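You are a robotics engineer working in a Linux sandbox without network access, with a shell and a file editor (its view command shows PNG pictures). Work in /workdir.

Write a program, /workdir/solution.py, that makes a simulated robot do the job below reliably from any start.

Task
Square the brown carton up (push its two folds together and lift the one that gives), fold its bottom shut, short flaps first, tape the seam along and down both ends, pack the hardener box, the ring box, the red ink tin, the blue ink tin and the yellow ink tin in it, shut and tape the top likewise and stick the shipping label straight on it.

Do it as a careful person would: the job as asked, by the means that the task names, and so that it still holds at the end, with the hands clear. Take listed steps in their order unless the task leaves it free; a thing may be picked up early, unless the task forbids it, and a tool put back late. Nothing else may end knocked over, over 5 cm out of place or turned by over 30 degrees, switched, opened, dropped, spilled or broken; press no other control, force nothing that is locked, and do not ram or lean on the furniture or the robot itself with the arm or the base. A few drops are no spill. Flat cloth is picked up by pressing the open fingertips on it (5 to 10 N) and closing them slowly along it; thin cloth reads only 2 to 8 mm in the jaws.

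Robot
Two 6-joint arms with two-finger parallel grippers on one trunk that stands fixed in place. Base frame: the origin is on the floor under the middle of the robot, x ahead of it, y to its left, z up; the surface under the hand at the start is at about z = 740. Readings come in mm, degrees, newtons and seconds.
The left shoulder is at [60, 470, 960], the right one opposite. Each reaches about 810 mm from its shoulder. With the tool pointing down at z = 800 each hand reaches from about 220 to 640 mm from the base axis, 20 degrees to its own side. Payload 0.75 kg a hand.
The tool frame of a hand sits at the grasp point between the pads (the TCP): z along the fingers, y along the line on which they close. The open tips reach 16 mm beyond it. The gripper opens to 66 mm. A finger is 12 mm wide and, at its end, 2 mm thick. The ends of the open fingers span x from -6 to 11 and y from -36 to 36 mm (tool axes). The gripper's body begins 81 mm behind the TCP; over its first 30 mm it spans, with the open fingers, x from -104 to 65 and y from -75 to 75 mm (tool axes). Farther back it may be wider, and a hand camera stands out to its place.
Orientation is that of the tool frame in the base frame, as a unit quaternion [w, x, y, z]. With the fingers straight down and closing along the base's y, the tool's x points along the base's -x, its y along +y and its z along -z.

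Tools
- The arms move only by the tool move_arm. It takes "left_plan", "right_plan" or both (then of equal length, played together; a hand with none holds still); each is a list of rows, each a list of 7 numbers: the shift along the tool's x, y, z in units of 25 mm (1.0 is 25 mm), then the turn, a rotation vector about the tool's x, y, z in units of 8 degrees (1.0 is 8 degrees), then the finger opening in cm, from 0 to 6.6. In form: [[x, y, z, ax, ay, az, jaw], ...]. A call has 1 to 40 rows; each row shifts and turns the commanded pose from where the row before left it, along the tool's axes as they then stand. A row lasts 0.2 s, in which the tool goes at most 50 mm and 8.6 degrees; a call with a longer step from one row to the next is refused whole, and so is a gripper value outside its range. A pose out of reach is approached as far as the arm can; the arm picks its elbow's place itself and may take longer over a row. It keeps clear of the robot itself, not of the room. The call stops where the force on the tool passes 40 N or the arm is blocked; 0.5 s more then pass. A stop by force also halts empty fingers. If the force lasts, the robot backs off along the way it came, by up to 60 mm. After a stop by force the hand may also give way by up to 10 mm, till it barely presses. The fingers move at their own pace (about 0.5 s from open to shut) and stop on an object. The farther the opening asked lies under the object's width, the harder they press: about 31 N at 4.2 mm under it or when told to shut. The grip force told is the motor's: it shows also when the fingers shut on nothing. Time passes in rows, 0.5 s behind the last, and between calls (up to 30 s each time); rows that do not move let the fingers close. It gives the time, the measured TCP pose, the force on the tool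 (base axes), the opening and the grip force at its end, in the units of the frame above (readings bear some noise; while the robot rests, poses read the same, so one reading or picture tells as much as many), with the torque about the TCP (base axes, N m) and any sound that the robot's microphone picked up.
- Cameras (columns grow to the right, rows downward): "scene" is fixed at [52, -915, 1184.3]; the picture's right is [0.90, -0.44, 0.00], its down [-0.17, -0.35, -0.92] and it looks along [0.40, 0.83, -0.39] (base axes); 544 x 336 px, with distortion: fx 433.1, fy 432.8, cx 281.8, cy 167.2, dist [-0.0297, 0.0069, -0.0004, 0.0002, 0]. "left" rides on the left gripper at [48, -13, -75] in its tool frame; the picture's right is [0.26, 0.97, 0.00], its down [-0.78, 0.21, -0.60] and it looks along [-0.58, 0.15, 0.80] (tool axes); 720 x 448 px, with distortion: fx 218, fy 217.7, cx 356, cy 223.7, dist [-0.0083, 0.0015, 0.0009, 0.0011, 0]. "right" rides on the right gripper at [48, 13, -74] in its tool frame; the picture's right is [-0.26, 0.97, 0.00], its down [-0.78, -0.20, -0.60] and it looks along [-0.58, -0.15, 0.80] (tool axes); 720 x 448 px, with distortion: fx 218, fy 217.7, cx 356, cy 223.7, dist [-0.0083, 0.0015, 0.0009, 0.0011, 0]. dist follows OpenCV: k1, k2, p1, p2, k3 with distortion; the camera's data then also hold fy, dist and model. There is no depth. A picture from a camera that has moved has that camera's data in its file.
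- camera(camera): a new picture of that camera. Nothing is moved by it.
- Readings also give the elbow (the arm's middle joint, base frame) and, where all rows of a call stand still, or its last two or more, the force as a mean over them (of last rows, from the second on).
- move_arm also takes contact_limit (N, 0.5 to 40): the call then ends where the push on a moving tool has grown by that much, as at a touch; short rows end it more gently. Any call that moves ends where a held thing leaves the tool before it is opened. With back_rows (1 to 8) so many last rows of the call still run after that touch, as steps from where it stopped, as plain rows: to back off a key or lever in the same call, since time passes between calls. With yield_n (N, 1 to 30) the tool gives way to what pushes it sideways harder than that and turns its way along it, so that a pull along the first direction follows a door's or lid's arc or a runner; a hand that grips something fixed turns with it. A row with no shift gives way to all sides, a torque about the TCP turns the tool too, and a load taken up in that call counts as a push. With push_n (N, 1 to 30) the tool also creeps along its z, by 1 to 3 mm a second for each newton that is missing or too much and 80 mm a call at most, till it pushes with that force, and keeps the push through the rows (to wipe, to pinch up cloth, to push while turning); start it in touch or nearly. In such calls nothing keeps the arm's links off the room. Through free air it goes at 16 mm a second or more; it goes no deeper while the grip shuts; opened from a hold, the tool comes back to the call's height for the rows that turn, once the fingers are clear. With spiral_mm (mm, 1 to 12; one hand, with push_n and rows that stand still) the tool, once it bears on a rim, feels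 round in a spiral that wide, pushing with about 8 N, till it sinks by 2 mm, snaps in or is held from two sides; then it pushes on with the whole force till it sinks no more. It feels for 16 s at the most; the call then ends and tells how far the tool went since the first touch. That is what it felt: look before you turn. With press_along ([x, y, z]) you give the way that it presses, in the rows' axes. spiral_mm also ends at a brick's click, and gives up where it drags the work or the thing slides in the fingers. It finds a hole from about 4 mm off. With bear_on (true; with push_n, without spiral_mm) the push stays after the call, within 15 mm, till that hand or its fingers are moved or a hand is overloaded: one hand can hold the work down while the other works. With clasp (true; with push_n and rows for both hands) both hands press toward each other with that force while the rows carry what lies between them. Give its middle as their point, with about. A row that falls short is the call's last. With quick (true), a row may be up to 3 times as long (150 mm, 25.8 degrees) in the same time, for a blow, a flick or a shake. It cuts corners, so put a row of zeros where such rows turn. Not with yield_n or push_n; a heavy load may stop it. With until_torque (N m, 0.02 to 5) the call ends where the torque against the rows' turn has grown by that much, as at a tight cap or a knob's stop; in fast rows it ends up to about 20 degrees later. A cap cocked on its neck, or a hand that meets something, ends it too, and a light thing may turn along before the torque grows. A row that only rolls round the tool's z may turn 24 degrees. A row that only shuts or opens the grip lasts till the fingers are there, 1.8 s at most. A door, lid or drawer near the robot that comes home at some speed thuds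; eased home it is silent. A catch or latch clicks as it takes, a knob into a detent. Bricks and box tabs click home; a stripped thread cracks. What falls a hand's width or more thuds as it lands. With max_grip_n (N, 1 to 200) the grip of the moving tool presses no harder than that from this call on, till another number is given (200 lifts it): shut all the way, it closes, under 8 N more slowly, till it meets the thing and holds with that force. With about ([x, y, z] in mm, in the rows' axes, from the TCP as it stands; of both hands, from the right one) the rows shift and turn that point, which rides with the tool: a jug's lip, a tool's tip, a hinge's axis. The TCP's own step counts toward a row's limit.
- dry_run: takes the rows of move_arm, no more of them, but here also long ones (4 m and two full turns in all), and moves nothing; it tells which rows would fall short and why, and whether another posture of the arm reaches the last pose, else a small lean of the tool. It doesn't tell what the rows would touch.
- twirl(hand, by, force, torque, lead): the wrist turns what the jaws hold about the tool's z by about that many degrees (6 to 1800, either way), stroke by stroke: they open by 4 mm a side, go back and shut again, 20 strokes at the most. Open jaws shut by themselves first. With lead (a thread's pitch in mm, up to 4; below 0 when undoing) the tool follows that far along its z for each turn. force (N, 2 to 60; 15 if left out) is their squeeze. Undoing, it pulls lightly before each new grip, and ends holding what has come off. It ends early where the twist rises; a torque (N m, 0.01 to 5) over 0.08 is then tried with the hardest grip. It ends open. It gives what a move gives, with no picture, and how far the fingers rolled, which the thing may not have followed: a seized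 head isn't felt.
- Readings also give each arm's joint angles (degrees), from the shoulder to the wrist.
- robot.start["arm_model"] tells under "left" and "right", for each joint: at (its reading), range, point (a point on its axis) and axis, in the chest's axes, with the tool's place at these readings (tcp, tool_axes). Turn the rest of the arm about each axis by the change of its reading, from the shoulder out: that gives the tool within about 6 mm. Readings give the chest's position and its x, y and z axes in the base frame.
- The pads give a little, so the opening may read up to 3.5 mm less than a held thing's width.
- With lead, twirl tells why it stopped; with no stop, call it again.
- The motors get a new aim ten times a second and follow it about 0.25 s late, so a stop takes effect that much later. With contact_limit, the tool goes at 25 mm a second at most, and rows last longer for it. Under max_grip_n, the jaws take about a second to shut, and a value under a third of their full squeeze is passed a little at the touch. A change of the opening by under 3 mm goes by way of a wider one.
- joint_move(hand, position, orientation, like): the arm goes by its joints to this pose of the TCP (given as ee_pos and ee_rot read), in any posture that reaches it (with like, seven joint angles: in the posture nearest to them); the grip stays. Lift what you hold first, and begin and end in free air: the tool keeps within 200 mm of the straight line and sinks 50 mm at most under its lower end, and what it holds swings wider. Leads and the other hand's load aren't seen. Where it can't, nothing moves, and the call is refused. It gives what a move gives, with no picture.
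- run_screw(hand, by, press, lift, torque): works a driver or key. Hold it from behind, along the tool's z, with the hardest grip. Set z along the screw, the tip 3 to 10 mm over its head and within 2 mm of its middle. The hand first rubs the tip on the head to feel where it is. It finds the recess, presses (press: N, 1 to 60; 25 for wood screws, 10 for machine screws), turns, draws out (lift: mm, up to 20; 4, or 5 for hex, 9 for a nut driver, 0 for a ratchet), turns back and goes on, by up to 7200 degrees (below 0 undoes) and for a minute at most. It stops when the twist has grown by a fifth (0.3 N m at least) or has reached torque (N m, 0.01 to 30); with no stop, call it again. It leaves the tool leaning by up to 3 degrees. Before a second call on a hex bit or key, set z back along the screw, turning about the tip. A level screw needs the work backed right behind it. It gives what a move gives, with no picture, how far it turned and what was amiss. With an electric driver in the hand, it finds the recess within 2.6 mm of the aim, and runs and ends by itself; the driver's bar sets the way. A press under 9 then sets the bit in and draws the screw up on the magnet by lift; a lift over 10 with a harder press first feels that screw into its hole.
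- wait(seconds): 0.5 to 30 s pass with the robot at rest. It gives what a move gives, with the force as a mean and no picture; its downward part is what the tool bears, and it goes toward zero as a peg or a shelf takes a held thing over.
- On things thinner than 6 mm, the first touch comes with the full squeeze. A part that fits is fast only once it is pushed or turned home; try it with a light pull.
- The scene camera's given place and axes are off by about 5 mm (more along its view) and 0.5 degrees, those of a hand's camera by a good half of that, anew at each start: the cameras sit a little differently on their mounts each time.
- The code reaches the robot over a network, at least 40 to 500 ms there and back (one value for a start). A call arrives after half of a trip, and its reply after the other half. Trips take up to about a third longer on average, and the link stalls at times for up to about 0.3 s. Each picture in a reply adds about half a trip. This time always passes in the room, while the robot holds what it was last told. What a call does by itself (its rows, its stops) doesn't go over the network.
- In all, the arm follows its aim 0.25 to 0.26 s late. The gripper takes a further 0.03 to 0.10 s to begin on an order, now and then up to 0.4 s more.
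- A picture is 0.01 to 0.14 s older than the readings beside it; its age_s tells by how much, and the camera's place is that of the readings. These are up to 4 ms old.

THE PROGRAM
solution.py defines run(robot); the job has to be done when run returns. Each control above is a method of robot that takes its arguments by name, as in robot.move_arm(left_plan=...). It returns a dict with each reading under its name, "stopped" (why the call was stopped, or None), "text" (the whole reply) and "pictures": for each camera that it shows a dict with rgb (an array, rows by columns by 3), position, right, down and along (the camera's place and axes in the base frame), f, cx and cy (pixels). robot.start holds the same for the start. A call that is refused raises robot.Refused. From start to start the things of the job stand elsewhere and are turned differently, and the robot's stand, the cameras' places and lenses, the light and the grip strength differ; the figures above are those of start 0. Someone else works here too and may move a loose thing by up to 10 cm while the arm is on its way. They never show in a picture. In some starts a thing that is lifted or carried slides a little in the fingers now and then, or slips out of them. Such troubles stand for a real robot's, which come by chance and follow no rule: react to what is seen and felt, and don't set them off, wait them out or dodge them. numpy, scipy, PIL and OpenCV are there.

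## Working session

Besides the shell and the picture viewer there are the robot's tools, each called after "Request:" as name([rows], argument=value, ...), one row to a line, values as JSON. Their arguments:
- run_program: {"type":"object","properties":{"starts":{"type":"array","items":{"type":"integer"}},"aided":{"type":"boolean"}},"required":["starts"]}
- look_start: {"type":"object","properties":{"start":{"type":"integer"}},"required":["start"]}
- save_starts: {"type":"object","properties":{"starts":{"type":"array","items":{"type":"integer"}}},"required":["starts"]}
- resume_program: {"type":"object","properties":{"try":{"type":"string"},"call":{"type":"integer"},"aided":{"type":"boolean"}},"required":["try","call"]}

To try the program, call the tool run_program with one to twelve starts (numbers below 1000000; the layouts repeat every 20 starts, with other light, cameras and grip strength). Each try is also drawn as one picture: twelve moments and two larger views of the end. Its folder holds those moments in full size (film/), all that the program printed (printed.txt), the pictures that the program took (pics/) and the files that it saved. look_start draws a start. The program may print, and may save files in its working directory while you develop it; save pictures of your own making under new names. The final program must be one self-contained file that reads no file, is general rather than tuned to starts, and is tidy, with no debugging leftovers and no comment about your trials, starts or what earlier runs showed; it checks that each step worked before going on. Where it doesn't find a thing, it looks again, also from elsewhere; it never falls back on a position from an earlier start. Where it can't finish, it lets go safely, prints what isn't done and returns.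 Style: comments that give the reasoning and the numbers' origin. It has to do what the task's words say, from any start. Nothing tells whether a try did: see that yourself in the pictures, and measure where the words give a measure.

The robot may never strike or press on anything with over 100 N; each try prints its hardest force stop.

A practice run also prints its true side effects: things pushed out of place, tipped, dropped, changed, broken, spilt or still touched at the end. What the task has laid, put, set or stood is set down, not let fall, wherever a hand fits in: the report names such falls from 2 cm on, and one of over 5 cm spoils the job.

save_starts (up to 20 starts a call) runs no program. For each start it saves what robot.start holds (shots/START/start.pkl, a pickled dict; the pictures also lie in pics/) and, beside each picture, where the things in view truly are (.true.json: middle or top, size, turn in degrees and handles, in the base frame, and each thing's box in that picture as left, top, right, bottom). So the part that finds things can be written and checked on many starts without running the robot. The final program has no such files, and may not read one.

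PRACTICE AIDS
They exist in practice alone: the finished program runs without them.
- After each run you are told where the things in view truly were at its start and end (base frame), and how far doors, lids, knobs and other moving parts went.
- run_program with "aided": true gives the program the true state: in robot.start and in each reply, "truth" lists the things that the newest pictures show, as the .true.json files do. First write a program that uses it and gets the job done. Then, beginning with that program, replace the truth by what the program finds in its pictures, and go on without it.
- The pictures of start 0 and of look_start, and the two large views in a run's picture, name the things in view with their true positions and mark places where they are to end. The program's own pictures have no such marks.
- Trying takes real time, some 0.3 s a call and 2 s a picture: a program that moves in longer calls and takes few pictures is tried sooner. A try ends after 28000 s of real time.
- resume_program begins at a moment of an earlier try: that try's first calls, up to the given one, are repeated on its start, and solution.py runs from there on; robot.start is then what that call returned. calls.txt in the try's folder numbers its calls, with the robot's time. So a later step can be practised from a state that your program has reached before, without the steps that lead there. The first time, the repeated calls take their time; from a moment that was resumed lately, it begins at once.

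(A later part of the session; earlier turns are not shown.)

```bash
cd /workdir && wc -l src/*.py && cat src/b_robot.py
```

```text
   180 src/a_geom.py
   281 src/b_robot.py
   122 src/c_view.py
   225 src/d_room.py
   152 src/dev.py
    77 src/e_carton.py
   183 src/f_fit.py
   204 src/g_things.py
   260 src/h_survey.py
   229 src/i_items.py
   179 src/j_square.py
   126 src/k_turn.py
   115 src/l_flaps.py
   254 src/m_gun.py
   185 src/m_tape.py
   179 src/n_pack.py
   170 src/o_label.py
   106 src/p_job.py
  3227 total


# ----------------------------------------------------------------------------------------------
# The arms
# ----------------------------------------------------------------------------------------------

SIDES = ("left", "right")
OPEN = 66.0
TIP = 16.0                      # the fingertips lie this far beyond the TCP
HEEL, TOE = vec(-3.5, 0, TIP), vec(8, 0, TIP)       # their two corners

# A joint stops short of its command by its friction (degrees, from command minus reading in slow
# free moves); the two lifting joints also hang a little below it.
FRICTION = vec(0.22, 0.6, 0.52, 0.15, 0.12, 0.35)
DROOP = vec(0, -0.2, -0.1, 0, 0, 0)
# Degrees that a joint gives per N m (command minus reading against the force, pushing on things).
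COMPLIANCE = vec(0.75, 0.28, 0.25, 0.55, 0.33, 3.0)


class Trouble(Exception):
    """A step could not be done."""


class Slipped(Trouble):
    """A thing has left the hand."""

    def __init__(self, thing):
        super().__init__(f"the {thing.name} slipped out of the hand")


def gravity_torques(side, q):
    """N m about each joint from the weight of three links of about 0.8 kg."""
    tool, points, joint_axes = chain(side, q)
    shoulder, elbow, wrist = points[1:4]
    middles = [(1, shoulder + 0.72 * (elbow - shoulder)), (2, elbow + 0.62 * (wrist - elbow)),
               (5, wrist + 0.5 * (tool.p - wrist))]
    torques = np.zeros(6)
    for last, middle in middles:
        about = (np.cross((middle - points) / 1000, -8.0 * Z) * joint_axes).sum(1)
        torques[:last + 1] += about[:last + 1]
    return torques


def camera_pose(picture):
    return Pose(picture["position"], axes(picture["along"], picture["right"]))


class Arm:
    """One arm. `pose` and `goal` are where the tool truly is and is meant to be; `aim` is the
    pose that the robot has been commanded, which leads the goal by the friction and by `bias`."""

    def __init__(self, side, reply):
        self.side = side
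        self.offsets = np.zeros(6)          # true joint angle minus reading
        self.sag = np.zeros(6)              # the same, per N m of the arm's weight
        self.base = Pose()                  # how the whole arm is off its given place
        self.bias = np.zeros(6)
        self.lead = np.zeros(6)
        self.touch_point = TIP * Z          # where the tool touches the work (tool frame)
        self.load, self.load_point = 0.0, np.zeros(3)
        self.held = None                    # balls round what the hand holds (tool frame)
        self.fixtures = ROBOT_BLOCKS        # what it must always keep clear of
        self.jaw = OPEN
        self.read(reply)
        self.restart()
        self.eye = self.aim.inv() @ camera_pose(reply["pictures"][side])

    def read(self, reply):
        """The tool's pose reads steadier than the joint angles, so these only pick the posture."""
        s = self.side
        tool = Pose(reply[s + "_ee_pos"], Rotation.from_quat(np.roll(reply[s + "_ee_rot"], -1)).as_matrix())
        angles = np.delete(np.array(reply[s + "_joint angles"], float), 2)
        off = forward(s, angles)
        twist = np.r_[np.degrees(tool.p - off.p) / 1000, rotvec(tool.R @ off.R.T)]
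        self.q = angles + np.linalg.pinv(jacobian(s, angles), 0.01) @ twist
        self.force = np.array(reply.get(s + "_mean force", reply[s + "_wrist_force"]), float)
        self.width = reply[s + "_width"]

    def restart(self):
        """After a stop the robot takes the measured pose as its command."""
        self.goal_q = self.q.copy()
        self.push = np.zeros(3)
        self.aim = forward(self.side, self.q)

    def error(self, q):
        return self.offsets + self.sag * gravity_torques(self.side, q)

    def true(self, q):
        return self.base @ forward(self.side, q + self.error(q))

    @property
    def pose(self):
        return self.true(self.q)

    @property
    def goal(self):
        return self.true(self.goal_q)

    def joints_for(self, pose, near=None):
        """A pose that lies up to 10 mm out of reach is taken as nearly as can be."""
        pose = self.base.inv() @ pose
        out = to_wrist(self.side, pose)
        q = inverse(self.side, pose.moved(-np.clip(np.linalg.norm(out) + 2 - STRETCHED, 0, 12) * unit(out)), near)
        return q - self.error(q)

    def give(self, q, force, at):
        """How far the joints give when the tool's point `at` pushes with a force."""
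        lever = forward(self.side, q).R @ at / 1000
        return COMPLIANCE * (jacobian(self.side, q).T @ np.r_[force, np.cross(lever, force)])

    def shortfall(self):
        """What the touch point lacks of its goal (mm), and the push that would make up for it."""
        lack = self.goal @ self.touch_point - self.pose @ self.touch_point
        here = forward(self.side, self.q) @ self.touch_point
        yields = np.column_stack([forward(self.side, self.q + self.give(self.q, force, self.touch_point))
                                  @ self.touch_point - here for force in (X, Y, Z)])
        # The added 1 mm/N keeps the push small along a stretched arm, which hardly yields.
        return lack, np.linalg.solve(yields + np.eye(3), lack)

    def row_to(self, q, push):
        """The row that takes the command on to joint angles q, pushing with a force."""
        self.lead = np.clip(self.lead + 4 * (q - self.goal_q), -FRICTION, FRICTION)
        self.goal_q, self.push = q, push
        ahead = (self.lead + DROOP + self.bias + self.give(q, push, self.touch_point)
                 + self.give(q, self.load * Z, self.load_point))
        step = self.aim.inv() @ forward(self.side, q + ahead)
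        step = Pose().toward(step, 1 / max(1, np.linalg.norm(step.p) / 49, np.linalg.norm(rotvec(step.R)) / 8.5))
        self.aim = self.aim @ step
        return [*map(float, step.p / 25), *map(float, rotvec(step.R) / 8), self.jaw / 10]


class Press(Pose):
    """A goal at which the tool also pushes with a force (N, base axes)."""

    def __init__(self, pose, force):
        super().__init__(pose.p, pose.R)
        self.force = np.array(force, float)


class Swing:
    """A goal that is reached by turning the joints evenly, not along a straight line."""

    def __init__(self, pose, near=None):
        self.pose, self.near = pose, near


class Rig:
    def __init__(self, robot):
        self.robot = robot
        self.arms = {side: Arm(side, robot.start) for side in SIDES}
        self.left, self.right = self.arms["left"], self.arms["right"]
        self.mounts = {camera: Pose() for camera in (*SIDES, "scene")}      # true pose in the told one
        self.white = {camera: np.full(3, 200.0) for camera in self.mounts}  # the table's colour
        self.heard = ""

    def leg(self, arm, q, goal, count):
        """Joint angles of `count` rows from q to a goal."""
        parts = np.arange(1, count + 1) / count
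        if isinstance(goal, Swing):
            goal = arm.joints_for(goal.pose, goal.near)
        if not isinstance(goal, Pose):
            return [q + part * (goal - q) for part in parts]
        start, track = arm.true(q), []
        for part in parts:
            q = q + wrap(arm.joints_for(start.toward(goal, part), q) - q)
            # A joint that would go a little past its range waits at its end.
            within = np.clip(q, JOINT_MIN + 2, JOINT_MAX - 2)
            track.append(within if np.abs(within - q).max() < 15 else q)
        return track

    def move(self, left=None, right=None, step=36.0, turn=6.5, **options):
        """Take one or both hands through their goals together, by at most `step` mm and `turn`
        degrees a row (the rest up to the robot's 50 mm and 8.6 degrees is for the friction lead).
        Gives the reason if the robot stopped on the way."""
        ways = {self.arms[s]: w if isinstance(w, list) else [w]
                for s, w in zip(SIDES, (left, right)) if w is not None}
        tracks = {arm: [(arm.goal_q, arm.push)] for arm in ways}
        for k in range(max(map(len, ways.values()))):
            goals = {arm: way[min(k, len(way) - 1)] for arm, way in ways.items()}
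            pushes = {arm: getattr(goal, "force", np.zeros(3)) for arm, goal in goals.items()}
            count = int(1 + max(np.linalg.norm(pushes[arm] - tracks[arm][-1][1]) for arm in ways) // 5)
            while True:
                legs = {arm: self.leg(arm, tracks[arm][-1][0], goals[arm], count) for arm in ways}
                excess = 0.0
                for arm, leg in legs.items():
                    poses = [forward(arm.side, q) for q in [tracks[arm][-1][0]] + leg]
                    for a, b in zip(poses, poses[1:]):
                        excess = max(excess, np.linalg.norm(b.p - a.p) / step,
                                     np.linalg.norm(rotvec(a.R.T @ b.R)) / turn)
                if excess <= 1.02:
                    break
                count = max(count + 1, int(count * excess))
            for arm, leg in legs.items():
                tracks[arm] += zip(leg, np.linspace(tracks[arm][-1][1], pushes[arm], count + 1)[1:])
        for arm, track in tracks.items():
            worst = min((q for q, _ in track[1:]), key=joint_margin)
            if joint_margin(worst) < 0.5:
                raise Trouble(f"the {arm.side} arm does not reach that far")
        first = 1
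        while first < len(track):
            stopped = self.send({arm: track[first:first + 40] for arm, track in tracks.items()}, options)
            if not stopped:
                first += 40
            elif "left the tool" in stopped and all(arm.held is None for arm in tracks):
                # The robot also stops when a flap gives way between the jaws.
                first += int(re.search(r"row (\d+)", stopped)[1])
            else:
                return stopped
        return None

    def work(self, limit=8.0, within=5.0, step=10.0, **ways):
        """Like move, against work that resists: the arms yield by up to 7 mm a newton, so after
        each goal they push harder, by `limit` N at most, toward what they lack of it."""
        extra = {side: np.zeros(3) for side in ways}
        for goals in zip(*ways.values()):
            for _ in range(3):
                self.move(step=step, **{side: Press(goal, getattr(goal, "force", 0) + extra[side])
                                        for side, goal in zip(ways, goals)})
                worst = 0.0
                for side in ways:
                    lack, push = self.arms[side].shortfall()
                    worst = max(worst, np.linalg.norm(lack))
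                    extra[side] += 0.9 * push
                    extra[side] /= max(1, np.linalg.norm(extra[side]) / limit)
                note("work", (worst, *extra.values()))
                if worst < within:
                    break
        return worst

    def send(self, tracks, options):
        before = {arm: (arm.aim, arm.goal_q, arm.push) for arm in tracks}
        plans = {arm.side + "_plan": [arm.row_to(*row) for row in track] for arm, track in tracks.items()}
        try:
            reply = self.robot.move_arm(**plans, **options)
        except self.robot.Refused as refusal:
            for arm in tracks:
                arm.aim, arm.goal_q, arm.push = before[arm]
            raise Trouble(f"a move was refused ({refusal})")
        for arm in self.arms.values():
            arm.read(reply)
        self.heard += str(reply.get("heard", ""))
        stopped = reply["stopped"] or ("out of reach" if "out of reach" in reply["text"] else None)
        if stopped:
            for arm in self.arms.values():
                arm.restart()
        return stopped

    def by_joints(self, arm, q):
        aim = forward(arm.side, q)
        try:
            arm.read(self.robot.joint_move(hand=arm.side, position=aim.p.tolist(), like=np.insert(q, 2, 0).tolist(),
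                                           orientation=np.roll(Rotation.from_matrix(aim.R).as_quat(), 1).tolist()))
        except self.robot.Refused as refusal:
            raise Trouble(f"a move was refused ({refusal})")
        arm.aim, arm.goal_q = aim, q

    def stay(self, arm, rows=1, **options):
        return self.send({arm: [(arm.goal_q, arm.push)] * rows}, options)

    def settle(self, *arms, within=2.0, tries=2):
        """In free air: make up for what the joints still lack of their goal."""
        for _ in range(tries):
            off = [arm for arm in arms if np.linalg.norm(arm.pose.p - arm.goal.p) > within
                   or np.abs(arm.q - arm.goal_q).max() > 0.4 * within]
            if not off:
                return
            tracks = {}
            for arm in off:
                lack = arm.goal_q - arm.q
                arm.bias += 0.6 * np.clip(lack, -4, 4)
                tracks[arm] = [(arm.q + lack / 2, arm.push), (arm.goal_q, arm.push)]
                arm.goal_q = arm.q
            self.send(tracks, {})

    def grip(self, arm, opening, **options):
        arm.jaw = opening
        self.stay(arm, **options)
        return arm.width

    def look(self, camera):
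        return View(self, camera, self.robot.camera(camera=camera)["pictures"][camera])
```

```bash
cd /workdir && cat src/m_gun.py && grep -n "bias" src/*.py && grep -n "settle(" src/*.py
```

```text
# ----------------------------------------------------------------------------------------------
# Handling the tape gun, with the right hand
# ----------------------------------------------------------------------------------------------

ROLLER, ROLLER_RADIUS = vec(0, 0, 31), 12.0
GUN_WEIGHT = vec(-120, 45, 29)              # where its 4 N act
TAIL = vec(-240, 34, 29)                    # held here, it swings freely between the fingers
# The tool in the gun's frame, taken as flat as the table allows. Lifted, the gun then swings in
# the jaws by up to 20 degrees, at which its handle bears on the hand.
GUN_TAKEN = Pose((-203, 33.5, 22), axes(X * sin(38) - Z * cos(38), X))
GUN_SWUNG = [GUN_TAKEN.turned(rot_y(-swing), GUN_TAKEN @ (12 * Z)) for swing in (2, 11, 20)]
# Should it slide toward the fingertips, it swings farther.
GUN_SLID = [GUN_TAKEN.turned(rot_y(-swing), GUN_TAKEN @ (12 * Z)).moved(25 * Z) for swing in (5, 25)]
GUN_BALLS = np.array([(0, 0, 15, 14), (0, 0, 43, 14), (-35, 15, 19, 25), (-105.5, 59, 29, 60)]
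                     + [(x, 34, 29, 20) for x in (-185, -215, -245, -278)], float)


def gun_balls(grip):
    return np.column_stack([grip.inv() @ GUN_BALLS[:, :3], GUN_BALLS[:, 3]])


def holds_gun(arm):
    return 15 < arm.width < 38      # its handle measures 22 by 34


def sight_gun(bench, cameras=(), guesses=None):
    """Find where the gun sits in the jaws and, with other cameras, where the loaded hand is."""
    rig, arm, options = bench.rig, bench.rig.right, []
    if not holds_gun(arm):
        raise Slipped(bench.gun)
    own, others = rig.look("right"), [rig.look(camera) for camera in cameras]
    own.free[:] = 1
    for guess in guesses or [bench.gun_grip]:
        def in_hand(numbers):
            return Pose(numbers[:3], from_rotvec(numbers[3:6])) @ guess.inv()

        def parts(numbers):
            read = own.tool @ in_hand(numbers)
            true = read.moved(numbers[6:])
            return [([own], "red", [read @ HUB, read @ HANDLE_FRONT]), (others[:1], "red", [true @ HUB, true @ HANDLE]),
                    (others[1:], "red", [true @ HANDLE]), (others[1:], "tape", [true @ ROLL])]

        numbers, agreement = fit(parts, np.r_[np.zeros(6), bench.gun_shift], [8, 2, 8, 3, 6, 3, 5, 5, 5],
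                                 bench.carton.but(upper=[90] * 4).blocks, reaches=(14, 9, 5, 3))
        options.append((agreement, in_hand(numbers).inv(), numbers[6:]))
    agreement, grip, shift = roomiest(options)
    note("gun in hand", (agreement, grip.p, atan2(grip.R[0, 2], -grip.R[2, 2]), grip.inv() @ ROLLER, shift))
    if agreement < 0.5 and not guesses:
        return sight_gun(bench, cameras, GUN_SWUNG + GUN_SLID)
    bench.gun_grip, bench.gun_shift, arm.held = grip, shift, gun_balls(grip)
    arm.touch_point, arm.load_point = grip.inv() @ ROLLER, grip.inv() @ GUN_WEIGHT


def gun_grasp(bench, pose):
    """The room to take the gun where it lies, and the tool there: steeper near the robot's stand.
    It must lie on its plate with its head pointing away from the robot."""
    arm, options, above = bench.rig.right, [], (pose @ GUN_TAKEN).moved(90 * Z)
    for steeper in range(0, 40, 6):
        grasp = pose @ GUN_TAKEN.turned(rot_y(steeper), GUN_TAKEN @ (6 * Z))
        room = ease(arm, [above, above.toward(grasp, 0.5), grasp], bench.blocks(bench.gun), 50, near=inverse("right", above))[0]
        options.append((min(room, 12) - steeper / 10, grasp))
    room, grasp = roomiest(options)
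    lies_well = pose.R[2, 2] > 0.99 and pose.p[2] < TABLE + 10 and cos(pose.yaw - homeward(arm, grasp.p)) < -0.25
    return room if lies_well else -np.inf, grasp


def on_tail(gun, lean, hold):
    """The jaws on the handle's tail, closing along a line that is turned by `hold` round it from the
    gun's y. The tool comes from above and leans away from the head."""
    across = gun.R @ rot_x(hold) @ Y
    down = unit(across[2] * across - Z)
    along = rot(across, lean * np.sign(np.cross(across, down) @ gun.R[:, 0])) @ down
    return touching(gun @ TAIL, axes(along, np.cross(across, along)), PAD)


def laying_gun(gun, hold):
    """The tool as the hanging gun is swung head first toward its place and goes down round its roller.
    Held by the handle's edges it lands on its roll's rim, and is then rolled over till it tips,
    which takes its head 22 degrees to the right."""
    on_edge = hold % 180
    gun = gun.turned(rot_z(on_edge / 4), gun @ TAIL)
    way = [on_tail(gun, lean, hold - on_edge).moved(ahead * gun.R[:, 0] + up * Z) for lean, ahead, up in
           ((0, 130, 290), (25, 160, 280), (50, 190, 270), (50, 190, 230), (45, 120, 200), (35, 60, 150), (22, 20, 85), (12, 2, 15))]
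    return way + [on_tail(gun, 10, hold - part * on_edge).moved(on_edge / 15 * Z) for part in (0.85, 0.7, 0.55, 0.4)]


def laying_plan(bench, hold):
    """The room to lay the hanging gun down where it can be taken, that place and the first joint angles."""
    blocks, options = bench.blocks(bench.gun), []
    for place in product((300, 350, 400), (-600, -520, -440, -360), range(-45, 46, 15)):
        pose = on_table(*place) @ Pose(TAIL * (-1, -1, 0))
        way = laying_gun(pose, hold)
        room, q = ease(bench.rig.right, [*way, way[-1].ahead(-80)], blocks, 30)
        if room > 0:
            swept = block(pose, (-292, 70), (-30, 115 + hold % 180), (0, 60))
            room = min(room, gap_of_blocks([swept], blocks), gun_grasp(bench, pose)[0] + 8)
        options.append((room - abs(place[2]) / 30, pose, q))
    return roomiest(options)


def lay_gun_down(bench):
    rig, arm = bench.rig, bench.rig.right
    pose, q = best([laying_plan(bench, bench.gun_hangs)], "lay the tape gun down", -3)
    travel(rig, bench.blocks(bench.gun), right=q - arm.error(q))
    way = laying_gun(pose, bench.gun_hangs)
    rig.move(right=way[:-4], step=10)
    bench.gun.pose, bench.gun_hangs, arm.load, arm.held = pose, 0, 0.0, None
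    rig.move(right=way[-4:], step=6, turn=3)
    rig.grip(arm, OPEN)
    rig.move(right=way[-1].ahead(-80), step=12)
    bench.find(bench.gun)


def nudge_gun(bench):
    """With shut fingers, draw a gun that cannot be gripped where it lies toward the free middle of
    the hand's reach: by pressing on its roll, else by pushing the side of its handle."""
    rig, arm, gun, options = bench.rig, bench.rig.right, bench.gun, []
    wheel, across = gun.pose @ ROLL.mean(0), heading(gun.pose.yaw + 90)
    inward = unit((vec(430, -440, 0) - wheel) * (1, 1, 0))
    across *= np.sign(across @ inward)
    top = vec(*wheel[:2], (gun.pose @ ROLL)[:, 2].max() + 2)
    for start, shift, push in (top, 90 * inward, 12), (gun.pose @ TAIL - 30 * across, 110 * across, 0):
        for lean, swerve, spin in product((-10, 10, 30) if push else (10, 30, 50), (0, -40, 40), range(0, 360, 45)):
            R = attitude(lean, homeward(arm, start) + swerve, spin)
            first, last = touching(start, R), touching(start + shift, R)
            way = [first.moved(60 * Z), first.moved(8 * Z), Press(first, -push * Z), Press(last, -push * Z), last.moved(60 * Z)]
            room, q = ease(arm, way, bench.blocks(gun), 0, touched=gun.blocks)
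            options.append((min(room, 8 + push - lean / 20 - abs(swerve) / 40), way, q))
    way, q = best(options, "get at the tape gun", -2)
    rig.grip(arm, 0, max_grip_n=15)
    travel(rig, bench.blocks(), right=q - arm.error(q))
    if bench.stayed(gun, [rig.look("right"), rig.look("scene")], within=20):
        rig.move(right=way, step=6)
        bench.find(gun)


def hang_plan(bench):
    """The room to lift the gun by its tail, the tool's lean and hold, the lift and the first joint angles."""
    gun, options = bench.gun, []
    home = (SHOULDER["right"] - gun.pose @ TAIL) * (1, 1, 0)
    lift = (TABLE + 320 - (gun.pose @ TAIL)[2]) * Z + (np.linalg.norm(home) - 350) / 1.5 * unit(home)
    for hold in (90, 180, 270, 360):
        if abs((gun.pose.R @ rot_x(hold))[2, 1]) < 0.75:
            laying_room = laying_plan(bench, hold)[0]
            for lean, askew in product(range(-20, 41, 10), (0, -12, 12)):
                grasp = on_tail(gun.pose, lean, hold + askew)
                way = [grasp.ahead(-90), *(grasp.moved(part * lift) for part in (0, 0.3, 0.65, 1))]
                room, q = ease(bench.rig.right, way, bench.blocks(gun), touched=gun.blocks)
                options.append((min(room, laying_room, 15 - abs(lean) / 10 - abs(askew) / 4), lean, hold, askew, lift, q))
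    return roomiest(options)


def hang_gun(bench):
    """Lift a gun that cannot be taken as it lies by its tail, so that it hangs head down."""
    rig, arm, gun, plan = bench.rig, bench.rig.right, bench.gun, hang_plan(bench)
    if plan[0] < 2:
        return nudge_gun(bench)
    lean, hold, askew, lift, q = best([plan], "pick the tape gun up")
    arm.jaw = OPEN
    travel(rig, bench.blocks(), right=q - arm.error(q))
    if not bench.stayed(gun, [rig.look("right"), rig.look("scene")], within=20):
        return
    grasp = on_tail(gun.pose, lean, hold + askew)
    if close_on_gun(rig, [grasp.ahead(-35), grasp], 16):       # at half the grip it hangs within 20 degrees of plumb
        bench.gun_hangs, arm.load, arm.load_point = hold, 4.0, PAD
        rig.move(right=grasp.moved(lift), step=10)
        arm.held = np.array([(0, 0, 140, 70), (0, 0, 220, 40)], float)
        if not holds_gun(arm):
            raise Slipped(gun)


def close_on_gun(rig, approach, force):
    """Go in and grip. If the hand does not get there or finds no handle, it goes back, open."""
    arm, start = rig.right, rig.right.goal
    for goal in approach:
        if rig.move(right=goal, step=10) or np.linalg.norm(arm.pose.p - goal.p) > 14:
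            break
        rig.settle(arm)
    if np.linalg.norm(arm.pose.p - approach[-1].p) < 7:
        rig.grip(arm, 0, max_grip_n=force)
    if not holds_gun(arm):
        rig.grip(arm, OPEN)
        rig.move(right=start)
    return holds_gun(arm)


def grasp_gun(bench):
    rig, arm, gun = bench.rig, bench.rig.right, bench.gun
    arm.jaw = 50
    travel(rig, bench.blocks(), right=(gun.pose @ GUN_TAKEN).moved(90 * Z))
    if not bench.stayed(gun, [rig.look("right"), rig.look("scene")]):
        return
    if not bench.gun_fallen and np.linalg.norm(gun.pose @ GUN_WEIGHT - bench.gun_home @ GUN_WEIGHT) > 35:
        bench.gun_home = gun.pose           # someone has put it there
    grasp, flat = gun_grasp(bench, gun.pose)[1], gun.pose @ GUN_TAKEN
    if close_on_gun(rig, [grasp.moved(35 * Z), grasp], 200):
        bench.gun_grip, arm.load, arm.load_point = GUN_SWUNG[1], 4.0, GUN_TAKEN.inv() @ GUN_WEIGHT
        rig.move(right=flat.moved(80 * Z), step=10, turn=3)
        rig.move(right=flat.moved(120 * Z))
        sight_gun(bench, guesses=GUN_SWUNG + GUN_SLID)


def gun_slid(bench):
    """How far the jaws are from where they should hold the handle, in the gun's frame."""
    return bench.gun_grip @ (12 * Z) - GUN_TAKEN @ (12 * Z)


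def take_gun(bench):
    """From however it lies. If it has slid in the jaws by a third of its handle's height, it is taken anew."""
    for _ in range(16):
        if bench.gun_hangs:
            lay_gun_down(bench)
        elif not bench.rig.right.load:
            (grasp_gun if gun_grasp(bench, bench.gun.pose)[0] > 0 else hang_gun)(bench)
        elif gun_slid(bench)[2] > 10:
            put_gun_back(bench)
        else:
            return
    raise Trouble("the tape gun could not be picked up")


def put_gun_back(bench):
    """Its head meets the table first, and it swings back in the jaws as the hand goes on down."""
    rig, arm, gun = bench.rig, bench.rig.right, bench.gun
    gun.pose = bench.gun_home
    travel(rig, bench.blocks(gun), right=(gun.pose @ GUN_TAKEN).moved((115 + 2 * max(gun_slid(bench)[2], 0)) * Z))
    rig.settle(arm)
    sight_gun(bench)
    grasp, flat = (pose.moved(gun.pose.R @ gun_slid(bench)) for pose in (gun_grasp(bench, gun.pose)[1], gun.pose @ GUN_TAKEN))
    rig.move(right=flat.moved(60 * Z), step=8)
    if not holds_gun(arm):
        raise Slipped(gun)
    arm.load, arm.held, arm.touch_point = 0.0, None, TIP * Z
    rig.move(right=[grasp.moved(10 * Z), Press(grasp, -3 * Z)], step=8, turn=3)
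    tell("gun down")
    arm.bias = np.zeros(6)
    rig.move(right=arm.pose.moved(Z))       # a hand that still pressed would drop on the table as it opens
    tell("gun eased")
    rig.grip(arm, 50)
    rig.move(right=[arm.pose.moved(35 * Z), flat.moved(90 * Z)], step=15)
    bench.gun_fallen = not bench.stayed(gun, [rig.look("right"), rig.look("scene")], within=25)


def find_fallen_gun(bench):
    rig, arm = bench.rig, bench.rig.right
    bench.gun.pose = on_table(*(arm.pose @ arm.load_point)[:2], 0) @ Pose(GUN_WEIGHT * (-1, -1, 0))
    arm.load, arm.held, arm.touch_point, bench.gun_hangs, bench.gun_fallen = 0.0, None, TIP * Z, 0, True
    rig.grip(arm, OPEN)
    bench.find(bench.gun)
    for neighbour in (bench.leaflet, bench.feeder):
        if gap_of_blocks(bench.gun.blocks, neighbour.blocks) < 5:
            bench.find(neighbour)
src/b_robot.py:50:    pose that the robot has been commanded, which leads the goal by the friction and by `bias`."""
src/b_robot.py:57:        self.bias = np.zeros(6)
src/b_robot.py:124:        ahead = (self.lead + DROOP + self.bias + self.give(q, push, self.touch_point)
src/b_robot.py:270:                arm.bias += 0.6 * np.clip(lack, -4, 4)
src/j_square.py:93:        arm.bias += arm.joints_for(crease.moved(-0.7 * (miss + 0.2) * Z), arm.q) - arm.goal_q
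src/j_square.py:114:    bias = right.bias.copy()
src/j_square.py:118:    apart, right.bias = follow(goals[:2], 3), bias
src/m_gun.py:238:    arm.bias = np.zeros(6)
src/p_job.py:57:        arm.bias = np.zeros(6)
src/b_robot.py:260:    def settle(self, *arms, within=2.0, tries=2):
src/i_items.py:84:        rig.settle(arm)
src/i_items.py:92:                rig.settle(arm)
src/i_items.py:129:    rig.settle(arm, within=1.2)
src/j_square.py:112:    rig.settle(left, right)
src/k_turn.py:89:    rig.settle(rig.left, rig.right)
src/l_flaps.py:55:    rig.settle(rig.left, rig.right)
src/l_flaps.py:109:    rig.settle(rig.left, rig.right)
src/m_gun.py:180:        rig.settle(arm)
src/m_gun.py:229:    rig.settle(arm)
src/m_tape.py:104:        bench.rig.settle(bench.rig.right)
src/m_tape.py:125:    rig.settle(left, within=1, tries=3)
src/m_tape.py:134:    rig.settle(right)
src/o_label.py:92:    rig.settle(arm)
src/o_label.py:94:    rig.settle(arm, within=1)
src/o_label.py:127:    rig.settle(left, within=1)
src/o_label.py:131:    rig.settle(right)
src/o_label.py:163:    rig.settle(rig.right)
```

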